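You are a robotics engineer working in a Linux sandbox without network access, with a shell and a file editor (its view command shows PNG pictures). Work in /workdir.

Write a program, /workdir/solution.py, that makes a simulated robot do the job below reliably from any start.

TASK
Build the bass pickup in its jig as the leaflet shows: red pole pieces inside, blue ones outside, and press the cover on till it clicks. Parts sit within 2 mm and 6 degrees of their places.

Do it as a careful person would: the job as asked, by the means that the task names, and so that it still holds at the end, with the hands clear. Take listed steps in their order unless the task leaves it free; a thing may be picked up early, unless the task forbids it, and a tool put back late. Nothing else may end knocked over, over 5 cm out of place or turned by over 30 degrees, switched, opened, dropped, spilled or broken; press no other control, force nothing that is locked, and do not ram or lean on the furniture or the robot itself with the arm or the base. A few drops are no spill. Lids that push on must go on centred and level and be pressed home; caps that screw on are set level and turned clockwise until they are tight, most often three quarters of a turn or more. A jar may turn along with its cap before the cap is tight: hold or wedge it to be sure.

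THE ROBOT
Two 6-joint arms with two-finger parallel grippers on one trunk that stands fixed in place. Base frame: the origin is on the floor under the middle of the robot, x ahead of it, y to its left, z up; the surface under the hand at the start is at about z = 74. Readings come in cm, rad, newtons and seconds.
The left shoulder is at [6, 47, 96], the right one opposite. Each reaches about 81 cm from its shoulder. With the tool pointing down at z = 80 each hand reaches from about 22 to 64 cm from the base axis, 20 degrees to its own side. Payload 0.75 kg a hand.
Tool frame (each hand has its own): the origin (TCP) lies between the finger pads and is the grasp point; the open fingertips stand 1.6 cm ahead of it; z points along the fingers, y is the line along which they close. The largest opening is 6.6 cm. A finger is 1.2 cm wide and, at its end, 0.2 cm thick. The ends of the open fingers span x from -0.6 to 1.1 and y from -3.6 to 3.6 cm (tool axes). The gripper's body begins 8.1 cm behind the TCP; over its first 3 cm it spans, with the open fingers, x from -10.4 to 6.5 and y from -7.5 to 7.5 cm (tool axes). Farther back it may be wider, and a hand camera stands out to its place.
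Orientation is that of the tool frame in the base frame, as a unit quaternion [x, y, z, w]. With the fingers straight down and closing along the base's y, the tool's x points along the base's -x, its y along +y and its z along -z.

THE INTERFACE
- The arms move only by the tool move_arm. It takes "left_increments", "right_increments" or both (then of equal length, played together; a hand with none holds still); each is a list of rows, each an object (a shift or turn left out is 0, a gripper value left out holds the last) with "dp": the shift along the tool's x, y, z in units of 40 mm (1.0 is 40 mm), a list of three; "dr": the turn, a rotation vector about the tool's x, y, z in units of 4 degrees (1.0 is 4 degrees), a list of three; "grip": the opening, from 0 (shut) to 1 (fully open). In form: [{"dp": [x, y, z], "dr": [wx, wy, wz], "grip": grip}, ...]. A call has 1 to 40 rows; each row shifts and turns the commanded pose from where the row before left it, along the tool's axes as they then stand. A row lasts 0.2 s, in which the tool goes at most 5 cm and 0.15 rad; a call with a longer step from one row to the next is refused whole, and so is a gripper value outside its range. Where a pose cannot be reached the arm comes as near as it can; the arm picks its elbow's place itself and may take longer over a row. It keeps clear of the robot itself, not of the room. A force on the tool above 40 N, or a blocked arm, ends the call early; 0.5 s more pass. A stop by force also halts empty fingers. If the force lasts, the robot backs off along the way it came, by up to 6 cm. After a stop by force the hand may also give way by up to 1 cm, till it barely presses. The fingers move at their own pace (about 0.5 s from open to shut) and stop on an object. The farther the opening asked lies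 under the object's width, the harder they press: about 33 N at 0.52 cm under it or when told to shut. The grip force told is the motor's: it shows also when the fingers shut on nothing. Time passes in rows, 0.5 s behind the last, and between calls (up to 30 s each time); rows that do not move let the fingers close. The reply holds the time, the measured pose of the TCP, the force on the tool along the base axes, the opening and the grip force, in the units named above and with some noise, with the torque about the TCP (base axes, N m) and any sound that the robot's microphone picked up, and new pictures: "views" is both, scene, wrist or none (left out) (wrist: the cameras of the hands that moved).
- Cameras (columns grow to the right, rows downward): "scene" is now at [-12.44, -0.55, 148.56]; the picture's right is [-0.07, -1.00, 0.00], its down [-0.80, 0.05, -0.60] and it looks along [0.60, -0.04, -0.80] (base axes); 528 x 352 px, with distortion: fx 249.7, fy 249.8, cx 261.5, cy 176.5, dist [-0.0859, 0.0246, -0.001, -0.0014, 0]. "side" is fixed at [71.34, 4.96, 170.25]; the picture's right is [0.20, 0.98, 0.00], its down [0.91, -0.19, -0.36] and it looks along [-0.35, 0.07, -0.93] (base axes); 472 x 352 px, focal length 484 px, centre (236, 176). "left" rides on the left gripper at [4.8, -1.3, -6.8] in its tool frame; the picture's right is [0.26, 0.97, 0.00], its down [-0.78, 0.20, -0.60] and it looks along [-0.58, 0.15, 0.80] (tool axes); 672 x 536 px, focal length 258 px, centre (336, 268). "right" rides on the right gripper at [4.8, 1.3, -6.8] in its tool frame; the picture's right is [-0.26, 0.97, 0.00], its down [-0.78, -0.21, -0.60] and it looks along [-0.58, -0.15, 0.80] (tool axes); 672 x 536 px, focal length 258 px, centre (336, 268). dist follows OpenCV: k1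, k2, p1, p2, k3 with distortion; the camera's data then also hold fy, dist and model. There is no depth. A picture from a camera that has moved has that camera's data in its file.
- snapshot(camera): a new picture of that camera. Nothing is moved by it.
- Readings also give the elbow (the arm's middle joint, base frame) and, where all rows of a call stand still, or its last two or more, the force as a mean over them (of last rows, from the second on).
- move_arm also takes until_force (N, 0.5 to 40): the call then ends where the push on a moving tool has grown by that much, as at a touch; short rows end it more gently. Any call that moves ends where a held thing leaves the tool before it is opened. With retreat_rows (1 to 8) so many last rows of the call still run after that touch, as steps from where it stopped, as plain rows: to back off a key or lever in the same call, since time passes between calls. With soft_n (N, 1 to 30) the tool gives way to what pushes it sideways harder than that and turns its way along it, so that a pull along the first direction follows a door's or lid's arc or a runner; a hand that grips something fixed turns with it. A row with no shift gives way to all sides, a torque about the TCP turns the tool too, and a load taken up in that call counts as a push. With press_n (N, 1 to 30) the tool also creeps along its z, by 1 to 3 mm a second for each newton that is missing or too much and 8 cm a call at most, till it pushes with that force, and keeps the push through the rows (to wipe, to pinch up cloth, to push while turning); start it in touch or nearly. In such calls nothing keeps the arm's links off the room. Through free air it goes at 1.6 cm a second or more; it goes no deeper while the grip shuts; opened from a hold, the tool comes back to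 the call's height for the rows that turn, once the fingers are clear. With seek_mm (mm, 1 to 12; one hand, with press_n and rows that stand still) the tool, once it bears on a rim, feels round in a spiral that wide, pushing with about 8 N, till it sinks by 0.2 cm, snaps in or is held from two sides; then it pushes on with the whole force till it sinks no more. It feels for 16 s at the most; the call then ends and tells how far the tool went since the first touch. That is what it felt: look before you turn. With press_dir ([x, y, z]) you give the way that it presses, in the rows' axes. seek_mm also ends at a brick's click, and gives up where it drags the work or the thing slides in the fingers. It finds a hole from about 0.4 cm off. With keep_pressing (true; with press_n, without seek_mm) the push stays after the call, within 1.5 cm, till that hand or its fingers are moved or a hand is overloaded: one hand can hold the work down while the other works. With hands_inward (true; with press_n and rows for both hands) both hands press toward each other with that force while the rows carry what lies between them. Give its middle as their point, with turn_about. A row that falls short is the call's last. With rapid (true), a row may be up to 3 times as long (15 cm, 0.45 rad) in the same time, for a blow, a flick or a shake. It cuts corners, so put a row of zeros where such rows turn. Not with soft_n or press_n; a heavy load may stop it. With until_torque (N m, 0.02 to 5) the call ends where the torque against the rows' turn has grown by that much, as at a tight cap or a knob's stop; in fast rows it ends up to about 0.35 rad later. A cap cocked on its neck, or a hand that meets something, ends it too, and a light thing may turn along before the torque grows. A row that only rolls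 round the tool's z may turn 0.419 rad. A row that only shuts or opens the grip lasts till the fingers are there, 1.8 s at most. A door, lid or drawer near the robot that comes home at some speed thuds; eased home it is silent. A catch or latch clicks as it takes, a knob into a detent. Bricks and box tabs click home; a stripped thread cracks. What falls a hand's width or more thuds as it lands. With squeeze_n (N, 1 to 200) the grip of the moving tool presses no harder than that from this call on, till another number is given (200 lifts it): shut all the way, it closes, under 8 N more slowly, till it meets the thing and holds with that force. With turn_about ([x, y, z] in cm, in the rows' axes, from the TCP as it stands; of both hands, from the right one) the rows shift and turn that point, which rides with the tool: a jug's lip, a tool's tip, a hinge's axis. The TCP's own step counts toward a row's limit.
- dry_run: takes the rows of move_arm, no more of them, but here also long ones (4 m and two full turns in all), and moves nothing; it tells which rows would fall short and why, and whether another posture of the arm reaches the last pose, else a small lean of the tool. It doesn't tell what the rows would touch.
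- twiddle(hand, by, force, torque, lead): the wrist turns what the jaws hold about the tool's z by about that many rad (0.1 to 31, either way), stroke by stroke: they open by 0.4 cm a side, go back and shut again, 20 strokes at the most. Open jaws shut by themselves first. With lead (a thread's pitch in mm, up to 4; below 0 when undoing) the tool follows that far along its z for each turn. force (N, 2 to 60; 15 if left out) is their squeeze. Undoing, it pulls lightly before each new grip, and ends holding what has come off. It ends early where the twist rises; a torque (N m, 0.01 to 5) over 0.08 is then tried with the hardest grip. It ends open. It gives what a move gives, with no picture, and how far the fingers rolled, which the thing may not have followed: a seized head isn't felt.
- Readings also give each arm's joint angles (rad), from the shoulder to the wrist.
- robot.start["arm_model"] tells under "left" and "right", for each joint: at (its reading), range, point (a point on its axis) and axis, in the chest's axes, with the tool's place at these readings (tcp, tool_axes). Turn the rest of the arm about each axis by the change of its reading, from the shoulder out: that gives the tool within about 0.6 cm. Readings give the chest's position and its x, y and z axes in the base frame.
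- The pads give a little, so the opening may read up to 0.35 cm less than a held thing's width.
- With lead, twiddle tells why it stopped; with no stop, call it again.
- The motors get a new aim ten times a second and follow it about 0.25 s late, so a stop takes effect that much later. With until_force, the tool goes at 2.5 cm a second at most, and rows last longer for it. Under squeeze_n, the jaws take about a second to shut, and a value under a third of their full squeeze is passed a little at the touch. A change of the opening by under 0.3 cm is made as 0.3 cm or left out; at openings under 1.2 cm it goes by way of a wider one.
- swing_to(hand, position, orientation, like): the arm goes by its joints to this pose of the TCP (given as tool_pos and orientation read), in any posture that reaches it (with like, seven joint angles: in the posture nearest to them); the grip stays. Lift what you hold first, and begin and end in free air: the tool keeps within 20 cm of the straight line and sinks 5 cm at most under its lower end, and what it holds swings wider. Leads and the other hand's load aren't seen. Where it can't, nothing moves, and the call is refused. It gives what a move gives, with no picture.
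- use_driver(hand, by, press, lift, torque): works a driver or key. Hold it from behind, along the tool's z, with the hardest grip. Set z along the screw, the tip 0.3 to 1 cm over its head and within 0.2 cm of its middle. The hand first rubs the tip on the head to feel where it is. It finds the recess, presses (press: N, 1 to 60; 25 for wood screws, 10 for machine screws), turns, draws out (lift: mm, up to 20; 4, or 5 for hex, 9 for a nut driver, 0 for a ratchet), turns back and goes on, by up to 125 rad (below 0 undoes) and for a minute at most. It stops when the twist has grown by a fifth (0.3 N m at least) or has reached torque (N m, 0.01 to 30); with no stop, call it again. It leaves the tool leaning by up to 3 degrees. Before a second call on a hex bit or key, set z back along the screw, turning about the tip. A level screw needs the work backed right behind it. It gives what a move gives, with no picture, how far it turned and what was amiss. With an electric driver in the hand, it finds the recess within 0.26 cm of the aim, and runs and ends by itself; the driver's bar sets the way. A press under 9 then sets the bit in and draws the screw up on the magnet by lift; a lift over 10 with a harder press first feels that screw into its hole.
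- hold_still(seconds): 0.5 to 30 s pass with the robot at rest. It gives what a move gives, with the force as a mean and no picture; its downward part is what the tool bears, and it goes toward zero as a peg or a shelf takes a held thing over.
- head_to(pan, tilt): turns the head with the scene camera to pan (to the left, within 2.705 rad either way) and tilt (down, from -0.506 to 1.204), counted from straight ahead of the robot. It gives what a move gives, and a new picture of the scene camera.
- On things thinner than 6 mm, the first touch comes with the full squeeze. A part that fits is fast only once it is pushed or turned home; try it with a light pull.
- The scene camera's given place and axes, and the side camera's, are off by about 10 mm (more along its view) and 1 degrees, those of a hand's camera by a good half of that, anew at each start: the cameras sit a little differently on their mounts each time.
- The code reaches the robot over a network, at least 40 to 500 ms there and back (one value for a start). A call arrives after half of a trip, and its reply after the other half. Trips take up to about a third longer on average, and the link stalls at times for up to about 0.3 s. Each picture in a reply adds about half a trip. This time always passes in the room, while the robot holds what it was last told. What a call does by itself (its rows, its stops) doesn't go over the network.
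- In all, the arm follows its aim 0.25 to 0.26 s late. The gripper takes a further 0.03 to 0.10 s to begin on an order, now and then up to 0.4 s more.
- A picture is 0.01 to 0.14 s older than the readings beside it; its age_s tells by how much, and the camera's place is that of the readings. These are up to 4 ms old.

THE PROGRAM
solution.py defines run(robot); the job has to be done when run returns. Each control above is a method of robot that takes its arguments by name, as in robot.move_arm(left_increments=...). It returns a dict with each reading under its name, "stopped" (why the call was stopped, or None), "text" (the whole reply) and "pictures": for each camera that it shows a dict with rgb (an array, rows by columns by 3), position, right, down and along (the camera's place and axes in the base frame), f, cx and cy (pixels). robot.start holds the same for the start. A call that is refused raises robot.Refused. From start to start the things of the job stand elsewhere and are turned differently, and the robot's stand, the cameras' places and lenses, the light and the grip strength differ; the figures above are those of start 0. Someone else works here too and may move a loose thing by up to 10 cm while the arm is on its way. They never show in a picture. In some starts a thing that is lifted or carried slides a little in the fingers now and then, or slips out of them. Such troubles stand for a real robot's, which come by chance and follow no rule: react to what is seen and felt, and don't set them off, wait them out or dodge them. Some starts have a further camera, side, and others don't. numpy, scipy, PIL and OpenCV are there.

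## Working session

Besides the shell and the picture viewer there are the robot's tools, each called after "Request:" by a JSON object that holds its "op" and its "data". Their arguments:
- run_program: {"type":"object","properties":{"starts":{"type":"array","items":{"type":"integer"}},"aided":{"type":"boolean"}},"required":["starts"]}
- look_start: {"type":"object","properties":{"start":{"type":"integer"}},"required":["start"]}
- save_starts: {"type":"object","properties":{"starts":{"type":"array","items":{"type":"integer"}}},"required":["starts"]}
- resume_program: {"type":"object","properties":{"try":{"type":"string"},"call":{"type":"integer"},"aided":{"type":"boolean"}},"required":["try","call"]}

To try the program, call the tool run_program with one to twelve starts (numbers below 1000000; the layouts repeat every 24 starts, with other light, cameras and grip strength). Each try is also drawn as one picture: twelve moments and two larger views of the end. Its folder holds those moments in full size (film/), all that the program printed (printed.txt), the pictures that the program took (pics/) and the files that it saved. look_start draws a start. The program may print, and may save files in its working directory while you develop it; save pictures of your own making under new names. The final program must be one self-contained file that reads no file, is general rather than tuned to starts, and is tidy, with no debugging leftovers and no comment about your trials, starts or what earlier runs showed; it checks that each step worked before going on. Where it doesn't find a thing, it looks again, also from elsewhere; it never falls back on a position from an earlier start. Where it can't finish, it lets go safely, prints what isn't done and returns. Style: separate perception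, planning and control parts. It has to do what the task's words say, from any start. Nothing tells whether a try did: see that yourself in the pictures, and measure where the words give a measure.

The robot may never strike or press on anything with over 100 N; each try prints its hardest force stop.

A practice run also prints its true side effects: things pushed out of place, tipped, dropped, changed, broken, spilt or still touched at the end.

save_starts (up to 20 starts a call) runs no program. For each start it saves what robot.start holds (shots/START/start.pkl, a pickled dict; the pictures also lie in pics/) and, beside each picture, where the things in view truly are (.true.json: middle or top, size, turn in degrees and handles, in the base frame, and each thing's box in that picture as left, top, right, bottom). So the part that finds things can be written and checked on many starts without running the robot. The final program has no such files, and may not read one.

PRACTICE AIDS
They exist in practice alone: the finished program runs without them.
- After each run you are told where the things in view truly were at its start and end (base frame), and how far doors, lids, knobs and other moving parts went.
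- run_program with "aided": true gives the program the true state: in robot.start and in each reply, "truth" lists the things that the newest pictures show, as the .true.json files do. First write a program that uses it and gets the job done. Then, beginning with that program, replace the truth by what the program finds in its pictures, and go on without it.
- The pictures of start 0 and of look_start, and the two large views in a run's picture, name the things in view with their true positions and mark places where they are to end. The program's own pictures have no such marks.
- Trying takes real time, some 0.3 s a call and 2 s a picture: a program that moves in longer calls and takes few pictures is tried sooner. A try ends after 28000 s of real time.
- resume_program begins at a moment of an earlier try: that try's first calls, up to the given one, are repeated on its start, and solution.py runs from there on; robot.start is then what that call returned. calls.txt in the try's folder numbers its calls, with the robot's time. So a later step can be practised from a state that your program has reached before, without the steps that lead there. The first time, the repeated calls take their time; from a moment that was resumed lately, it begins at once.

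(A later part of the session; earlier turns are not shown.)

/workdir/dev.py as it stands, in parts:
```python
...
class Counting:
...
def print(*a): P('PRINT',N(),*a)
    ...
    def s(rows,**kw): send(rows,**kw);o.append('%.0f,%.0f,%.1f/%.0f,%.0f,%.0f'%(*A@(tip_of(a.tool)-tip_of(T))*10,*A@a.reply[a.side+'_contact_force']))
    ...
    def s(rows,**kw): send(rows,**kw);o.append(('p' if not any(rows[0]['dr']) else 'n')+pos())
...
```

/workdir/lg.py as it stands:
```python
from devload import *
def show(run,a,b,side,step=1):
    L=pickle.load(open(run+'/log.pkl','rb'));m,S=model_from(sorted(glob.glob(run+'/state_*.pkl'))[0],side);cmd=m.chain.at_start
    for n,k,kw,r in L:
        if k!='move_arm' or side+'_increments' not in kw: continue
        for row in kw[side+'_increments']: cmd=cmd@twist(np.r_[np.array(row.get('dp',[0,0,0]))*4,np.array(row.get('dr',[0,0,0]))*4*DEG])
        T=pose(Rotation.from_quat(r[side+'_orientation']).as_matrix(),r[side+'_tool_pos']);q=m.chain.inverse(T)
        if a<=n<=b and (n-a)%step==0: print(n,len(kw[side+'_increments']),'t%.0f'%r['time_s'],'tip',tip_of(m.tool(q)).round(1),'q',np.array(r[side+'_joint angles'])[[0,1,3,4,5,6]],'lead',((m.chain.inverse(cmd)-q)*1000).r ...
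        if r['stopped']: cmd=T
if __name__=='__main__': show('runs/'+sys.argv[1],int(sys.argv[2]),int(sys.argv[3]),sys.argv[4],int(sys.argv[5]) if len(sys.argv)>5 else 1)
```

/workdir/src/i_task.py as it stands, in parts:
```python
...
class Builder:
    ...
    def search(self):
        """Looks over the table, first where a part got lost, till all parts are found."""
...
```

```bash
cd /workdir && for s in 0 7 17 10; do echo "== $s"; awk '/PLAN.*cover/{exit} 1' runs/025_start$s/dev.txt | grep -E "PRINT|STOP|bear|plate|grip|skew|lean -?(4[2-9]|[5-9].) |fitted.*(None|\[[^ ]* [^ ]* -?[1-9])" | sed 's/Trying again: //;s/ cost.*//' | cut -c1-170; grep -B1 -m1 "PLAN.*cover" runs/025_start$s/dev.txt | head -1; done; grep -E "lower (288|356|383)" runs/025_start17/dev.txt; grep -E "lower (481)" runs/025_start10/dev.txt;  grep -E "lower (249|449)" runs/025_start7/dev.txt
```

```text
== 0
  grip 113 0.0
PRINT 114 the fingers did not close on the black coil.
  fitted 538 blue pole [0.1 -0.3 -1.7|0.0 0.0 0.0]
checkpoint 538 t=806 13:45:05
== 7
PLAN 100 cream coil [60.66 11.09] [38.00 12.00] L skew 28 lean 36 off -2.0
  fitted 196 red pole [0.1 -0.2 1.1|-0.0 0.0 -0.0]
PRINT 321 the red pole sits badly in the fingers.
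  fitted 383 red pole [0.0 -0.0 -1.0|-0.0 -0.0 -0.0]
checkpoint 567 t=772 13:46:42
== 17
PLAN 521 blue pole [48.03 26.00] [38.00  0.00] L  lean -42 off 0.1
checkpoint 598 t=849 13:47:51
== 10
PLAN 99 cream coil [ 61.99 -20.33] [34.00 -6.00] R skew -12 lean -30 off 0.0
checkpoint 551 t=940 13:52:18
  lower 288 0.40 33 n0.1,0.2,22.3 n0.5,0.1,22.0 n1.6,-0.8,19.9 n-0.4,0.1,17.9 n1.4,-0.6,18.1 n-0.7,0.6,17.7 n1.6,-0.6,17.7 n1.4,0.7,17.4 n0.7,0.8,16.9 n-0.3,-0.1,16.3 p-0.9,-0.2,14.1 n-1.0,-0.6,13.9 n0.4,-1.0,14.0 n0.7,0.1,14.0 n1.4,0.3,14.1 n1.3,0.3,13.8 n0.9,-0.5,13.5 n-0.1,0.2,12.8 n0.2,-0.0,12.8 n0.2,-0.1,12.7 n0.4,-0.3,12.8 n2.5,-0.9,13.2 n1.2,0.2,12.4 n0.4,-0.3,11.7 n1.3,0.4,10.8 n1.5,0.2,10.8 n0.5,-0.2,10.1 p0.5,-0.3,10.0 n0.9,0.7,9.7 p1.5,0.4,9.7 n1.7,-0.2,9.8 n1.8,0.2,9.0
  lower 356 0.43 24 n-0.5,-0.1,17.8 n2.0,-0.3,18.5 n-0.9,0.6,16.3 n-0.6,0.8,15.2 n1.2,0.3,15.9 n1.0,-1.0,14.8 n1.1,0.4,15.1 n1.1,0.4,15.0 n1.5,0.3,14.8 n1.0,0.1,14.8 n0.3,0.0,14.8 n0.7,-0.1,14.8 n0.7,-0.1,14.8 n1.5,-0.1,14.9 n1.6,-0.1,15.0 n1.5,-0.1,15.0 n1.7,-0.2,15.0 n1.8,-0.1,15.0 n1.9,-0.1,15.0 n2.0,-0.1,15.0 n2.0,-0.0,14.9 n2.0,0.0,14.9 n2.1,-0.1,14.7
  lower 383 0.40 30 n1.0,0.9,20.6 n1.6,1.1,20.9 n1.6,0.9,20.7 n2.0,-0.3,20.7 n-0.7,0.2,17.9 n-1.0,0.4,17.3 n1.8,-0.9,18.4 n1.5,-0.6,17.6 n-1.2,0.2,15.1 n1.1,-0.3,15.2 n-0.5,-0.0,15.2 p0.6,-0.6,15.2 n0.7,-0.7,15.1 n0.8,-0.7,15.1 n1.2,-0.7,15.2 n1.3,-0.6,15.0 n1.4,-0.7,15.1 n1.6,-0.7,15.1 n1.5,-0.3,15.2 n1.5,-0.3,15.1 n1.6,-0.2,15.2 n1.6,-0.2,15.1 n1.5,-0.2,15.2 n1.5,-0.1,15.2 n0.6,-0.0,15.0 n2.0,0.1,15.1 n2.4,0.1,15.1 n3.6,0.6,15.0 n3.3,0.6,15.0
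  lower 481 0.58 34 n-0.3,0.1,23.1 n0.7,0.8,22.3 n0.1,-0.7,19.5 n-0.9,-0.9,17.4 n-0.8,-1.0,17.1 n-0.1,-0.3,15.0 p-0.2,0.7,14.0 n-0.3,0.8,12.3 n0.8,0.6,12.2 n0.6,0.4,11.2 n0.1,0.6,9.9 p0.0,0.5,9.6 p-0.3,0.5,8.7 p-0.3,0.5,7.6 p-0.1,0.4,7.5 p0.5,0.6,7.6 p0.6,0.5,7.2 n1.0,0.8,7.2 n1.3,1.0,7.2 n1.4,1.1,7.2 n1.3,1.2,7.3 n1.3,1.0,7.3 n1.6,1.1,7.1 n1.5,1.3,7.0 n1.5,1.3,7.1 n1.3,1.4,7.2 n1.0,1.6,7.1 n1.1,1.5,7.1 n1.5,1.4,7.1 n1.7,1.3,7.1 n1.6,1.2,7.1 n1.9,1.2,7.1 n1.8,1.2,7.0
  lower 249 0.40 23 n-1.6,-1.8,17.8 n-0.7,-2.3,16.1 n-0.8,-1.7,15.1 n1.3,-1.0,15.1 n1.8,-0.7,15.1 n1.8,-0.6,15.1 n2.0,-0.7,14.6 n1.7,-0.6,14.6 n1.6,-0.5,14.6 n1.2,-0.3,14.9 n1.0,-0.1,14.8 n1.1,0.2,14.6 n1.1,0.4,14.7 n1.1,0.5,14.5 n1.4,0.5,14.6 n1.6,0.6,14.5 n1.4,0.5,14.5 n1.3,0.6,14.5 n1.3,0.7,14.5 n1.4,0.8,14.4 n1.6,0.8,14.4 n1.7,0.8,14.4
  lower 449 0.40 23 n-1.7,-4.3,18.5 n-2.1,-0.6,13.9 n1.0,0.2,13.2 n1.1,0.4,12.7 n1.0,0.3,12.7 n1.0,0.3,12.6 n0.9,0.2,12.6 n0.7,-0.1,12.6 n0.7,-0.1,12.6 n0.9,-0.1,12.6 n0.9,-0.1,12.6 n1.1,-0.1,12.5 n1.2,-0.2,12.7 n1.7,0.1,13.0 n1.8,0.1,12.9 n1.7,0.1,13.0 n1.9,0.2,12.7 n1.9,0.1,12.9 n1.9,0.3,12.9 n1.7,0.2,12.8 n1.6,0.2,12.8 n1.6,0.3,12.8
```

```bash
cd /workdir && cat > ent.py <<'E'
import sys,re,numpy as np
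for f in sys.argv[1:]:
    name=None;out=[]
    for l in open(f+'/dev.txt'):
        w=l.split()
        if w[0]=='PLAN' and w[1]!='none': name=w[3];arm=re.search(r' ([LR]) ',l)[1]
        if w[0]=='lower' and len(w)>5 and name=='pole':
            P=np.array([list(map(float,s[1:].split(','))) for s in w[4:]]);i=np.argmax(P[:,2]<10.5)
            out.append('%s(%.1f,%.1f)'%(arm,*P[i,:2]) if i else '-')
    print(f[5:],' '.join(out))
E
python3 ent.py runs/025_start{6,2,7,17,10,0}; sed -n 1,400p runs/025_start0/dev.txt | grep -E "PLAN|lower|located|search" | head -8 | cut -c1-200; python3 lg.py 025_start0 72 114 right 5
```

```text
025_start6 L(0.1,-0.5) L(-0.5,-0.1) L(0.4,0.4) - L(0.6,3.0) L(-0.2,0.3) L(1.2,-0.0) L(1.1,-1.2) L(1.2,-0.5)
025_start2 L(0.9,-0.7) L(-0.3,-0.9) L(0.5,-0.3) L(0.5,-0.2) L(0.2,-1.1) L(-0.5,-0.4) L(0.6,-0.1) - L(0.4,-0.8)
025_start7 L(-1.5,-0.1) L(-0.3,-0.6) - L(-0.2,0.6) L(-0.5,-1.7) L(-1.2,-0.7) - L(-1.9,-0.6) L(-0.0,0.2) L(-0.3,-2.8)
025_start17 L(-1.5,-0.3) R(0.2,-0.5) L(-0.3,-0.1) R(0.5,-0.2) R(0.5,0.2) - - L(-1.0,-0.6) R(-0.1,0.2) L(-1.4,-0.2) R(1.2,-0.4)
025_start10 L(-0.1,0.8) R(-1.5,-0.0) L(-0.1,0.4) R(-0.8,0.1) L(0.8,0.4) R(-0.2,0.0) L(1.2,-0.2) L(0.1,0.6) L(0.5,0.2)
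025_start0 L(-0.2,-0.8) L(-2.4,-2.4) L(-0.9,-0.4) L(-0.6,-0.3) L(-1.3,-1.0) L(-0.0,-1.6) L(-1.2,-0.5) L(-0.4,-0.6)
search 11 calls 44 54 missing [] redp(47.2,-1.0) covo(54.4,-17.4) crec(40.1,-12.0) blac(44.5,-20.2) redp(41.0,5.4) redp(41.4,-0.4) blup(59.5,14.5) blup(41.0,17.3) blup(44.1,4.2) redp(38.0,12.4) blup(4
PLAN 54 black coil [ 44.47 -20.20] [32.00 -3.00] R  lean -6 off 0.0 cost 0.0 span 46.9 53.4 (0.3s)
  lower 58 0.05 9 p-0.1,-0.2,0.8
  lower 71 -0.10 12 n2.1,-0.1,0.7
PLAN 84 black coil [32.12 -2.82] seat L  lean -12 off 0.0 cost 0.2 span 51.9 56.9 (0.0s)
  lower 89 0.05 24 n-1.2,-0.8,0.0
search 1 calls 114 116 missing [] redp(47.2,-1.0) covo(54.3,-17.3) crec(40.1,-12.0) redp(41.0,5.4) redp(41.4,-0.4) blup(59.5,14.5) blup(41.0,17.3) blup(44.1,4.2) redp(38.0,12.4) blup(49.7,46.1) blac(3
PLAN 116 black coil [38.73  1.62] seat L  lean -12 off 0.0 cost 0.2 span 52.2 56.9 (0.0s)
72 1 t212 tip [32.00 -2.90 75.50] q [ 1.09  0.89  1.16 -0.13  1.19 -0.47] lead [ -2  -2  11  -1 -12  -3] F [-4 -7  2] 
77 1 t216 tip [32.00 -3.00 75.00] q [ 1.09  0.90  1.16 -0.13  1.19 -0.47] lead [ -2  -1  14   1 -14  -2] F [-4 -5  3] 
82 1 t221 tip [32.10 -2.80 74.80] q [ 1.09  0.90  1.15 -0.13  1.19 -0.47] lead [ -3   2  13   2 -19   0] F [ -7 -12   8] 
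```

```bash
cd /workdir && ls && wc -l src/*.py
```

```text
an.py
an2.py
an3.py
bd.sh
build.sh
cal3.pkl
dev.py
dev0.py
dev1.py
devlib.py
devload.py
e1.py
ed.py
ent.py
exp1.py
exp2.py
exp3.py
exp4.py
exp5.py
exp6.py
explib.py
full.py
hd.py
hset.py
ins.py
kin0.py
lay.py
lg.py
mall.sh
mk.sh
mock.py
mocks
mont.py
o1.txt
o2.txt
pics
plot.py
pnp3.pkl
runs
shots
sight3.pkl
solution.py
src
start0
tab.py
vis0.py
  139 src/a_geometry.py
  259 src/b_models.py
  190 src/c_fitting.py
  260 src/d_finding.py
   86 src/e_calibration.py
  198 src/f_bench.py
  441 src/g_planning.py
  212 src/h_control.py
  287 src/i_task.py
 2072 total
```

```bash
cd /workdir && cat src/a_geometry.py src/b_models.py
```

```text
import copy
import functools
import itertools
from collections import Counter
from dataclasses import dataclass, field

import cv2
import numpy as np
from scipy.spatial import ConvexHull
from scipy.spatial.transform import Rotation

# ======================================================================================
# Geometry (cm, rad; poses are 4 x 4 matrices)
# ======================================================================================

UP = np.array([0.0, 0.0, 1.0])
DEG = np.pi / 180
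inv, norm = np.linalg.inv, np.linalg.norm


def pose(rotation=None, position=(0, 0, 0)):
    T = np.eye(4)
    if rotation is not None:
        T[:3, :3] = rotation
    T[:3, 3] = position
    return T


def shift(x=0.0, y=0.0, z=0.0):
    return pose(None, (x, y, z))


def rot_y(angle):
    c, s = np.cos(angle), np.sin(angle)
    return np.array([[c, 0, s], [0, 1, 0], [-s, 0, c]])


def rot_z(angle):
    c, s = np.cos(angle), np.sin(angle)
    return np.array([[c, -s, 0], [s, c, 0], [0, 0, 1]])


def twist(x):
    """The pose with shift x[:3] and rotation vector x[3:]."""
    return pose(cv2.Rodrigues(np.array(x[3:6], float))[0], x[:3])


def untwist(T):
    R = T[:3, :3]
    axis = np.array([R[2, 1] - R[1, 2], R[0, 2] - R[2, 0], R[1, 0] - R[0, 1]]) / 2
    sine, cosine = norm(axis), (np.trace(R) - 1) / 2
    if cosine < -0.9:
        return np.r_[T[:3, 3], Rotation.from_matrix(R).as_rotvec()]
    return np.r_[T[:3, 3], axis * (np.arctan2(sine, cosine) / sine if sine > 1e-12 else 1.0)]


def apply(T, points):
    return np.asarray(points) @ T[:3, :3].T + T[:3, 3]


def unit(v):
    return v / np.maximum(norm(v, axis=-1, keepdims=True), 1e-9)


def wrap(angle):
    return (angle + np.pi) % (2 * np.pi) - np.pi


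def yaw_of(T):
    return np.arctan2(T[1, 0], T[0, 0])


def tilt_of(T):
    return np.arccos(np.clip(T[2, 2], -1, 1))


def hand_axes(heading, lean):
    """Fingers down, closing axis level, tips swung by lean toward heading.

    With a positive lean the hand camera is underneath, with a negative one on top.
    """
    return rot_z(heading) @ rot_y(np.pi - lean)


def jacobian(function, x, step=1e-5):
    base = function(x)
    return base, np.array([(function(x + step * e) - base) / step for e in np.eye(len(x))]).T


class Chain:
    """Closed-form kinematics of one arm: waist, shoulder, elbow, roll, pitch, roll."""

    def __init__(self, start, side):
        model = start["arm_model"][side]
        chest = pose(Rotation.from_matrix(np.transpose(start["chest axes"])).as_matrix(),
                     start["chest position"])
        points, tcp = apply(chest, model["point"]), apply(chest, model["tcp"])
        self.shoulder, elbow, wrist = points[1], points[3], points[5]
        self.upper, self.fore = norm(elbow - self.shoulder), norm(wrist - elbow)
        self.hand = norm(tcp - wrist)
        self.crank = np.arccos((elbow - self.shoulder)[2] / self.upper) - model["at"][1]
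        ranges = np.array(model["range"])[[0, 1, 3, 4, 5, 6]]
        self.low, self.high = ranges.T
        axes = Rotation.from_matrix(np.transpose(model["tool_axes"])).as_matrix()
        self.at_start = chest @ pose(axes, model["tcp"])

    def joints_at(self, q):
        """Elbow, wrist centre and tool pose."""
        out = np.array([np.cos(q[0]), np.sin(q[0]), 0.0])
        a, b = q[1] + self.crank, q[1] + q[2]
        elbow = self.shoulder + self.upper * (np.sin(a) * out + np.cos(a) * UP)
        wrist = elbow + self.fore * (np.sin(b) * out + np.cos(b) * UP)
        R = rot_z(q[0]) @ rot_y(b) @ rot_z(q[3]) @ rot_y(q[4]) @ rot_z(q[5])
        return elbow, wrist, pose(R, wrist + self.hand * R[:, 2])

    def forward(self, q):
        return self.joints_at(q)[2]

    def span(self, T):
        """Distance from the shoulder to the wrist centre."""
        return norm(T[:3, 3] - self.hand * T[:3, 2] - self.shoulder)

    def inverse(self, T):
        """Elbow-up joint angles; beyond reach, those of the stretched arm."""
        d = T[:3, 3] - self.hand * T[:3, 2] - self.shoulder
        cosine = (d @ d - self.upper ** 2 - self.fore ** 2) / (2 * self.upper * self.fore)
        bend = np.arccos(np.clip(cosine, -1, 1))
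        a = np.arctan2(norm(d[:2]), d[2]) - np.arctan2(self.fore * np.sin(bend),
                                                       self.upper + self.fore * np.cos(bend))
        waist = np.arctan2(d[1], d[0])
        W = (rot_z(waist) @ rot_y(a + bend)).T @ T[:3, :3]
        return np.array([waist, a - self.crank, bend + self.crank, np.arctan2(W[1, 2], W[0, 2]),
                         np.arccos(np.clip(W[2, 2], -1, 1)), np.arctan2(W[2, 1], -W[2, 0])])

    def gravity_levers(self, q):
        """Relative gravity load on the shoulder and the elbow."""
        fore = np.sin(q[1] + q[2])
        return 0.6 * np.sin(q[1] + self.crank) + 0.4 * fore, fore


# ======================================================================================
# What the things look like
# ======================================================================================

TABLE_Z = 74.0
WORK_AREA = np.array([[18.0, -48.0], [76.0, 58.0]])
PLATE_TOP = 1.7                     # above the table
HOLE_PITCH = 1.9
HOLE_X = tuple(HOLE_PITCH * k for k in (-1.5, -0.5, 0.5, 1.5))
ROW_Y = 1.14                        # each coil's distance from the middle of the plate
PIN_X, PIN_HEIGHT = 1.9, 0.9

# Weights that turn a colour into one signed channel; ANY takes every change of colour.
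ANY, BRIGHT, YELLOW = (0, 0, 0), (0.33, 0.34, 0.33), (0.5, 0.5, -1)
RED, BLUE = (0.6, -1.1, 0.5), (-0.7, -0.3, 1)


class Solid:
    """A convex body."""

    def __init__(self, corners, planes=None):
        self.corners = np.asarray(corners, float)
        if planes is None:
            planes = np.unique(ConvexHull(self.corners).equations.round(6), axis=0)
        self.planes = planes

    @classmethod
    def box(cls, x, y, z):
        return cls(list(itertools.product(x, y, z)))

    @property
    def top(self):
        return self.corners[:, 2].max()

    def outline(self, step):
        """Points along the edges."""
        touching = (abs(self.corners @ self.planes[:, :3].T + self.planes[:, 3]) < 1e-3) * 1
        return np.vstack([np.linspace(a, b, int(norm(b - a) / step) + 2) for a, b in
                          self.corners[np.argwhere(np.triu(touching @ touching.T, 1) > 1)]])

    def moved(self, T):
        normals = self.planes[:, :3] @ T[:3, :3].T
        return Solid(apply(T, self.corners),
                     np.c_[normals, self.planes[:, 3] - normals @ T[:3, 3]])

    def distance(self, points):
        """Signed distance, a little short near corners."""
        return (points @ self.planes[:, :3].T + self.planes[:, 3]).max(axis=-1)

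    def hides(self, eye, points, margin):
        """Which lines of sight pass through the body, grown by margin."""
        start = self.planes[:, :3] @ eye + self.planes[:, 3] - margin
        slope = (points - eye) @ self.planes[:, :3].T
        t = -start / np.where(abs(slope) < 1e-9, 1e-9, slope)
        enter = np.where(slope < 0, t, 0).max(axis=1)
        leave = np.where(slope >= 0, t, 1).min(axis=1)
        return enter < leave


@dataclass
class Edges:
    """Points on visible edges, the edges' directions, the way out of the face, a colour."""
    points: np.ndarray
    tangents: np.ndarray
    outward: np.ndarray
    colour: np.ndarray
    group: np.ndarray

    @classmethod
    def of(cls, points, tangents, outward, colour=ANY, group=0):
        rows = [np.broadcast_to(np.asarray(a, float), np.shape(points))
                for a in (points, tangents, outward, colour)]
        return cls(*rows, np.full(len(points), group))

    @classmethod
    def level(cls, curve, z, colour=ANY, group=0):
        points, normals = curve
        return cls.of(points + z * UP, np.cross(UP, normals), normals, colour, group)

    @classmethod
    def line(cls, a, b, outward, colour=ANY, group=0, step=0.1):
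        a, b = np.asarray(a, float), np.asarray(b, float)
        count = max(1, round(norm(b - a) / step))
        points = a + (b - a) * (np.arange(count)[:, None] + 0.5) / count
        return cls.of(points, unit(b - a), outward, colour, group)

    def __add__(self, other):
        return Edges(*(np.concatenate([a, b])
                       for a, b in zip(vars(self).values(), vars(other).values())))

    def __getitem__(self, keep):
        return Edges(*(a[keep] for a in vars(self).values()))

    def moved(self, T):
        R = T[:3, :3].T
        return Edges(apply(T, self.points), self.tangents @ R, self.outward @ R, self.colour,
                     self.group)

    def facing(self, eye):
        return np.sum((eye - self.points) * self.outward, axis=1) > 0


def circle(radius, count, x=0.0, y=0.0):
    angles = (np.arange(count) + 0.5) * 2 * np.pi / count
    normals = np.c_[np.cos(angles), np.sin(angles), np.zeros(count)]
    return normals * radius + (x, y, 0), normals


def rounded_box(length, width, radius, count):
    """Evenly spaced points, with normals, round a rectangle with rounded corners."""
    a, b = length / 2 - radius, width / 2 - radius
    arc = np.pi / 2 * radius
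    s = (np.arange(count // 4) + 0.5) / (count // 4) * (b + arc + a)
    angle = np.clip((s - b) / radius, 0, np.pi / 2)
    normals = np.c_[np.cos(angle), np.sin(angle), 0 * s]
    points = np.c_[a - np.maximum(s - b - arc, 0), np.minimum(s, b), 0 * s] + radius * normals
    mirrors = [(sx, sy, 1) for sx in (1, -1) for sy in (1, -1)]
    return np.vstack([points * m for m in mirrors]), np.vstack([normals * m for m in mirrors])


OUTLINE, HOLES, FOOT = 0, 1, 2      # groups of edges


class Slab:
    """A flat part with holes. Its origin is the middle of its foot, x is its long axis."""

    def __init__(self, length, width, height, corner, holes=(), colour=ANY, foot=True):
        self.length, self.width, self.height, self.foot = length, width, height, foot
        self.rim = rounded_box(length, width, corner, 160)
        self.top = Edges.level(self.rim, height, colour, OUTLINE)
        for x, y, radius in holes:
            ring = circle(radius, 20 if radius > 0.3 else 8, x, y)
            self.top += Edges.level(ring, height, ANY, HOLES)
        rim = self.rim[0][np.r_[True, np.any(np.diff(self.rim[1], axis=0) != 0, axis=1)]]
        self.solid = Solid(np.vstack([rim, rim + height * UP]))

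    def edges(self, eye):
        if not self.foot:
            return self.top
        foot = Edges.level(self.rim, 0.0, ANY, FOOT)[::2]
        return self.top + foot[np.sum(unit(eye - foot.points) * foot.outward, axis=1) > 0.2]


class Rod:
    """A pole piece: a steel cylinder, painted from a band upward. Its origin is its foot."""

    def __init__(self, height, band, colour, radius=0.46):
        self.height, self.band, self.colour, self.radius = height, band, colour, radius
        self.length = self.width = 2 * radius
        self.ring = circle(radius, 36)
        rim = self.ring[0][::3]
        self.solid = Solid(np.vstack([rim, rim + height * UP]))
        self.paint = Solid(np.vstack([rim + band * UP, rim + height * UP]))
        self.middle = (band + height) / 2 * UP

    def edges(self, eye):
        top = Edges.level(self.ring, self.height, self.colour, OUTLINE)
        band = Edges.level(self.ring, self.band, self.colour, OUTLINE)
        foot = Edges.level(self.ring, 0.0, ANY, FOOT)
        near = top.facing(eye)
        top.outward = unit(top.outward + UP)
        band.outward = unit(band.outward - UP)
        edges = (top[~near if eye[2] > self.height else near] + band[near]
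                 + foot[near if eye[2] > 0 else ~near])
        reach = norm(eye[:2])
        if reach > 1.5 * self.radius:
            for side in (1, -1):
                normal = rot_z(np.arctan2(eye[1], eye[0])
                               + side * np.arccos(self.radius / reach))[:, 0]
                low, mid, high = (normal * self.radius + z * UP
                                  for z in (0.05, self.band, self.height - 0.05))
                edges += Edges.line(mid, high, normal, self.colour, OUTLINE, 0.08)
                edges += Edges.line(low, mid, normal, ANY, FOOT, 0.12)
        return edges


class Tent:
    """The leaflet. Its origin is the middle of its printed face's foot, y points behind it."""

    def __init__(self, length, depth, height):
        self.length, self.height = length, height
        a, ridge = np.array([length / 2, 0, 0]), np.array([0, depth / 2, height])
        self.solid = Solid([end + p for end in (a, -a) for p in (0, ridge, (0, depth, 0))])
        self.foot = Edges.line(-a, a, -unit(ridge), BRIGHT, FOOT, 1.0)
        self.sides = (Edges.line(a, a + ridge, unit(a), BRIGHT, OUTLINE, 1.0)
                      + Edges.line(-a, ridge - a, -unit(a), BRIGHT, OUTLINE, 1.0))

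    def edges(self, eye):
        return self.foot + self.sides


class Assembly:
    """The baseplate and the parts on it, as one shape in the plate's axes."""

    def __init__(self, parts):
        self.parts, self.height = parts, 0.0

    def edges(self, eye):
        edges = PLATE.top
        for part in self.parts:
            edges = edges[~part.solid.hides(eye, edges.points, 0.07)]
        for part in self.parts:
            if isinstance(part.shape, Slab):
                own = part.shape.top.moved(part.T)
                for other in self.parts:
                    if other is not part:
                        own = own[~other.solid.hides(eye, own.points, 0.07)]
                edges += own
        return edges


LEAFLET = Tent(42.0, 19.3, 26.5)
RACK = Slab(12.16, 7.56, 1.6, 0.02, [(x, y, 0.52) for x in (-4.5, -1.5, 1.5, 4.5)
                                     for y in (-2.2, 2.2)], foot=False)
RACK_FLANGE = Solid.box((-7.5, 7.5), (-3.78, 3.78), (0, 0.8))
TABLE = Solid.box((-50, 150), (-150, 150), (0, TABLE_Z))
JIG = [Solid.box((-7.1, 7.1), (-4.4, 4.4), (-PLATE_TOP, -0.35)),      # round the plate's top
       Solid.box((-5.8, 5.8), (-3.7, 3.7), (-PLATE_TOP, 0.05))]
PLATE = Slab(9.6, 5.4, 0.0001, 0.4, colour=YELLOW, foot=False)
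COIL = Slab(8.4, 2.17, 1.27, 1.084,
            [(x, 0, 0.475) for x in HOLE_X] + [(x, 0, 0.16) for x in (-PIN_X, PIN_X)])
COVER = Slab(8.91, 4.94, 1.72, 0.52, [(x, y, 0.535) for x in HOLE_X for y in (-ROW_Y, ROW_Y)])
SHAPES = {"black coil": COIL, "cream coil": COIL, "cover": COVER,
          "red pole": Rod(2.08, 1.16, RED), "blue pole": Rod(1.86, 0.95, BLUE)}

# The leaflet's steps: each part and its seat in the plate's axes, whose y points to the leaflet.
STEPS = ([("black coil", shift(0, ROW_Y)), ("cream coil", shift(0, -ROW_Y))]
         + [(name, shift(x, y)) for name, columns in (("red pole", HOLE_X[1:3]),
                                                      ("blue pole", HOLE_X[::3]))
            for y in (ROW_Y, -ROW_Y) for x in columns]
         + [("cover", shift())])

# The hand, in tool axes. A finger is given by sections (z, least x, greatest x, thickness).
FULL_OPENING, PAD_GIVE = 6.6, 0.35
TIP, TIP_HALF_WIDTH = np.array([0.35, 0.0, 1.65]), 0.53      # the middle of the fingers' ends
FINGER_SECTIONS = ((1.65, -0.18, 0.88, 0.2), (-1.8, -1.9, 1.5, 1.9), (-3.2, -2.8, 2.75, 2.45),
                   (-6.9, -2.4, 2.4, 2.45))


def finger_piece(lower, upper, side):
    return Solid([(x, side * t, z) for z, x0, x1, thickness in (lower, upper)
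                  for x in (x0, x1) for t in (0, thickness)])


FINGER_PIECES = [(side, finger_piece(lower, upper, side)) for side in (1, -1)
                 for lower, upper in zip(FINGER_SECTIONS, FINGER_SECTIONS[1:])]
HAND_BODY = [Solid.box((-2.4, 3.2), (-7.6, 7.6), (-9.4, -6.8)),
             Solid.box((-3.8, 2.4), (-3.2, 3.2), (-23.0, -9.0)),
             Solid([(x, y, z) for x, z in ((5.9, -6.6), (6.7, -7.9), (5.1, -9.1), (4.4, -7.2))
                    for y in (-2.5, 2.5)]),
             Solid([(x, y, z) for x, z in ((-10.3, -8.7), (-11.4, -11), (-7.4, -13.2), (-3.8, -11))
                    for y in (-2.6, 2.6)])]


@functools.lru_cache(64)
def finger_solids(opening):
    return [piece.moved(shift(y=side * opening / 2)) for side, piece in FINGER_PIECES]
```

```bash
cd /workdir && cat src/f_bench.py
```

```text
# ======================================================================================
# Perception: the state of the bench
# ======================================================================================


def share_shown(view, thing, screens):
    shape = thing.shape
    points = shape.paint.corners if thing.is_pole else shape.top.points
    return view.sees(apply(thing.T, points), screens, 0.15).mean()


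def measure_loose(views, thing, screens):
    """The pose of a loose thing that is near where it is thought to be, or None."""
    if thing.is_pole:
        pixel = paint_near(views[-1], thing)
        score, T = (0, None) if pixel is None else pole_at(views, thing.name, pixel, screens)
        return T if score > 0.6 else None
    fit = fit_slab(views, thing.shape, thing.T, screens, thing.is_flat)
    return fit.T if min(fit.support(HOLES), fit.support(OUTLINE)) > 0.5 else None


def slid(load, x):
    """The pose of a held part that has shifted and turned by x between the pads."""
    return turned_about(load.T, TIP - (0, 0, 0.4), x)


def fit_held(view, load, x=(0,) * 6, freedom=1):
    spread = (0.15 * freedom, 0.08, 0.12 * freedom ** 0.5, 0.008, 0.04 * freedom, 0.012)
    return fit_model([view], load.shape, lambda x: view.tool @ slid(load, x), spread,
                     (8, 6, 4, 3, 2, 2), x=x)


def measure_held_slab(view, load):
    fits = [fit_held(view, load)]
    if fits[0].support(OUTLINE, HOLES) < 0.75:
        ways = [load.T[:3, 0] * d for d in (0.5, 1, 2)] + [(0.4, 0, 0), (0, 0, 0.5)]
        fits += [fit_held(view, load, (*np.multiply(way, sense), 0, turn, 0), 4) for way in ways
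                 for sense in (-1, 1) for turn in (0, -0.25, 0.25)]
    fit = max(fits, key=lambda fit: fit.support(OUTLINE, HOLES) + 0.03 * (fit is fits[0]))
    return inv(view.tool) @ fit.T if fit.support(OUTLINE, HOLES) > 0.5 else None


def paint_judge(view, pole, before, behind):
    """A function that tells, from 0 to 1, how well a pose of a pole explains its colour.

    The solids before it may hide it, those behind it have the same colour.
    """
    corner = np.rint(view.project(pole.middle)).astype(int) - 60
    window = np.s_[corner[1]:corner[1] + 120, corner[0]:corner[0] + 120]
    rgb = cv2.GaussianBlur(view.rgb[window], (0, 0), 0.8)
    colour = rgb @ np.float32(pole.shape.colour) / (rgb.max(axis=2) + 15)
    level = max(np.quantile(colour[38:82, 38:82], 0.85), 0.12)
    painted = np.clip(colour / level * 4 - 1.4, 0, 1)
    shown = ~view.silhouette(before)[window]
    own = shown & ~view.silhouette(behind, 2)[window] & (np.hypot(*np.mgrid[-60:60, -60:60]) < 36)

    def judge(T):
        pixels = np.rint(16 * (view.project(apply(T, pole.shape.paint.corners)) - corner))
        inside = cv2.fillConvexPoly(np.zeros((120, 120), np.uint8),
                                    cv2.convexHull(pixels.astype(np.int32)), 1, shift=4) > 0
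        return painted[inside & shown].sum() / ((inside & shown).sum() + painted[own & ~inside].sum() + 1)

    return judge


def measure_held_pole(view, load, others):
    """Seen end on, a pole's edges say little of its tilt; the patch of its colour says more."""
    eye = apply(inv(view.tool), view.eye)
    near_tip = finger_piece(*FINGER_SECTIONS[:2], -1 if eye[1] < 0 else 1).moved(
        view.tool @ shift(y=np.copysign(load.shape.radius, eye[1])))
    judge = paint_judge(view, load.moved(view.tool), [near_tip], others)
    view = copy.copy(view)
    view.screens = [near_tip.moved(shift(*view.tool[:3, 1] * np.copysign(0.1, eye[1])))]
    fit = fit_held(view, load)
    along = unit((load.middle - eye) * (1, 0, 1))
    across = np.cross((0, 1, 0), along)
    moves = [np.r_[a * across + b * along + (0, fit.x[1], 0), 0, turn * DEG, 0]
             for a in np.arange(-0.96, 1, 0.08) for b in np.arange(-0.6, 1, 0.3)
             for turn in (*range(-30, 31, 5), *range(40, 91, 10), *range(-90, -39, 10))]

    def worth(x):
        return judge(view.tool @ slid(load, x)) - 0.1 * norm(x[:3]) - 0.08 * abs(x[4]) ** 0.5

    best = max(moves, key=worth)
    measure_held_pole.dbg = judge(fit.T), worth(best), fit.support(OUTLINE), best, fit.x
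    if worth(best) > judge(fit.T) + 0.06:
        fit = fit_held(view, Thing(load.name, slid(load, best)), freedom=1)
    measure_held_pole.dbg += (judge(fit.T), fit.support(OUTLINE))
    return inv(view.tool) @ fit.T if judge(fit.T) > 0.6 else None


class Bench:
    """What stands on the table, as far as it is known."""

    def __init__(self):
        self.calibration = Calibration()
        self.leaflet = self.rack = self.plate = None
        self.loose = []                 # in the base frame
        self.fitted = []                # in the plate's axes

    @property
    def jig(self):
        return self.calibration.jig

    def fixtures(self):
        if self.jig is None:
            return []
        leaflet = self.jig @ shift(0, 7, -PLATE_TOP) if self.leaflet is None else self.leaflet
        rack = [] if self.rack is None else [s.moved(self.rack) for s in (RACK.solid, RACK_FLANGE)]
        return [LEAFLET.solid.moved(leaflet)] + rack + [solid.moved(self.jig) for solid in JIG]

    def screens(self, but=None):
        return (self.fixtures() + [part.solid.moved(self.plate) for part in self.fitted]
                + [thing.solid for thing in self.loose if thing is not but])

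    def obstacles(self, but=None):
        return [TABLE] + self.screens(but)

    def missing(self):
        """The names of the parts whose place is not known."""
        return list((Counter(name for name, _ in STEPS)
                     - Counter(thing.name for thing in self.loose + self.fitted)).elements())

    def find_fixtures(self, views):
        if self.leaflet is None:
            self.leaflet = find_leaflet(views, self.jig)
        if self.rack is None:
            self.rack = find_rack(views, self.fixtures())

    def remeasure(self, view, screens=()):
        """Measures the loose things in view anew, and forgets those that are gone."""
        for thing in list(self.loose):
            distance, others = norm(thing.middle - view.eye), self.screens(thing) + list(screens)
            if distance < min(thing.seen_from + 10, 32) and share_shown(view, thing, others) > 0.9:
                T = measure_loose([view], thing, others)
                if T is None:
                    self.loose.remove(thing)
                elif distance < thing.seen_from + 3:
                    thing.T, thing.seen_from = T, distance

    def discover(self, view, anywhere):
        """Adds the missing parts that a picture shows: on the table, or lying anywhere."""
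        placed = self.loose + [part.moved(self.plate) for part in self.fitted]
        known, spotted = self.screens(), []
        shown = ~view.silhouette(known[:1] + [thing.solid for thing in placed if thing.is_pole], 2)
        for name in ("red pole", "blue pole"):
            for pixel in paint_spots(view, name, shown):
                score, T = pole_at([view], name, pixel, known)
                spotted += [Thing(name, T)] * int(score > 0.72)
        slabs = {SHAPES[name] for name in self.missing()} & {COIL, COVER}
        spotted += spot_slabs(view, slabs, known, flat=True)
        if anywhere and not any(thing.name in self.missing() for thing in spotted):
            spotted += spot_slabs(view, slabs, known[:1], flat=False)
        for thing in spotted:
            wanted = thing.is_pole or thing.name in self.missing()
            apart = all(norm(thing.middle - other.middle) > 0.8 for other in placed)
            if wanted and apart and share_shown(view, thing, known) > 0.6:
                thing.seen_from = norm(thing.middle - view.eye)
                self.loose.append(thing)
                placed.append(thing)

    def measure_plate(self, view, screens=()):
        """Finds the baseplate, which has some play in the jig; tells whether that worked."""
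        fit = fit_free([view], Assembly(self.fitted), self.jig, (0.12, 0.12, 0.025),
                       (0.003, 0.003, 0.012), screens=screens)
        found = fit.matched.sum() > 25 and fit.support() > 0.5
        if found:
            self.plate = fit.T
        return found

    def measure_seat(self, view, seat, screens):
        """Where a seat is; a pole's hole is found from the coil that it is in."""
        T = self.plate @ seat
        for coil in self.fitted:
            if coil.shape is COIL and coil.solid.distance(seat[:3, 3] + 0.5 * UP) < -0.5:
                others = [part.solid.moved(self.plate) for part in self.fitted if part is not coil]
                fit = fit_free([view], COIL, self.plate @ coil.T, (0.03, 0.03, 0.005),
                               (0.002, 0.002, 0.008), reaches=(3, 2, 2), screens=screens + others)
                T = fit.T @ inv(coil.T) @ seat
        return pose(rot_z(yaw_of(T)), T[:3, 3])

    def measure_fitted(self, view, part):
        """The pose of a part that is on its seat or straight above it, or None."""
        thing = part.moved(self.plate)
        others = [other.solid.moved(self.plate) for other in self.fitted
                  if part.is_pole or other.is_pole]
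        across = unit(np.cross(UP, view.eye - thing.middle))

        def place(x):
            return turned_about(thing.T, thing.middle, np.r_[x[0] * UP + x[1] * across, x[2:]])

        turn = 0.004 if part.is_pole else 0.02
        fit = max((fit_model([view], part.shape, place, (0.5, 0.06, turn, turn, turn), (5, 4, 3, 2, 2),
                             others, (height, 0, 0, 0, 0)) for height in (0, 0.4, 0.8)),
                  key=lambda fit: fit.support(OUTLINE, HOLES))
        painted = not part.is_pole or paint_overlap(view, part.name, fit.T, others) > 0.5
        return fit.T if painted and fit.support(OUTLINE, HOLES) > 0.5 else None
```

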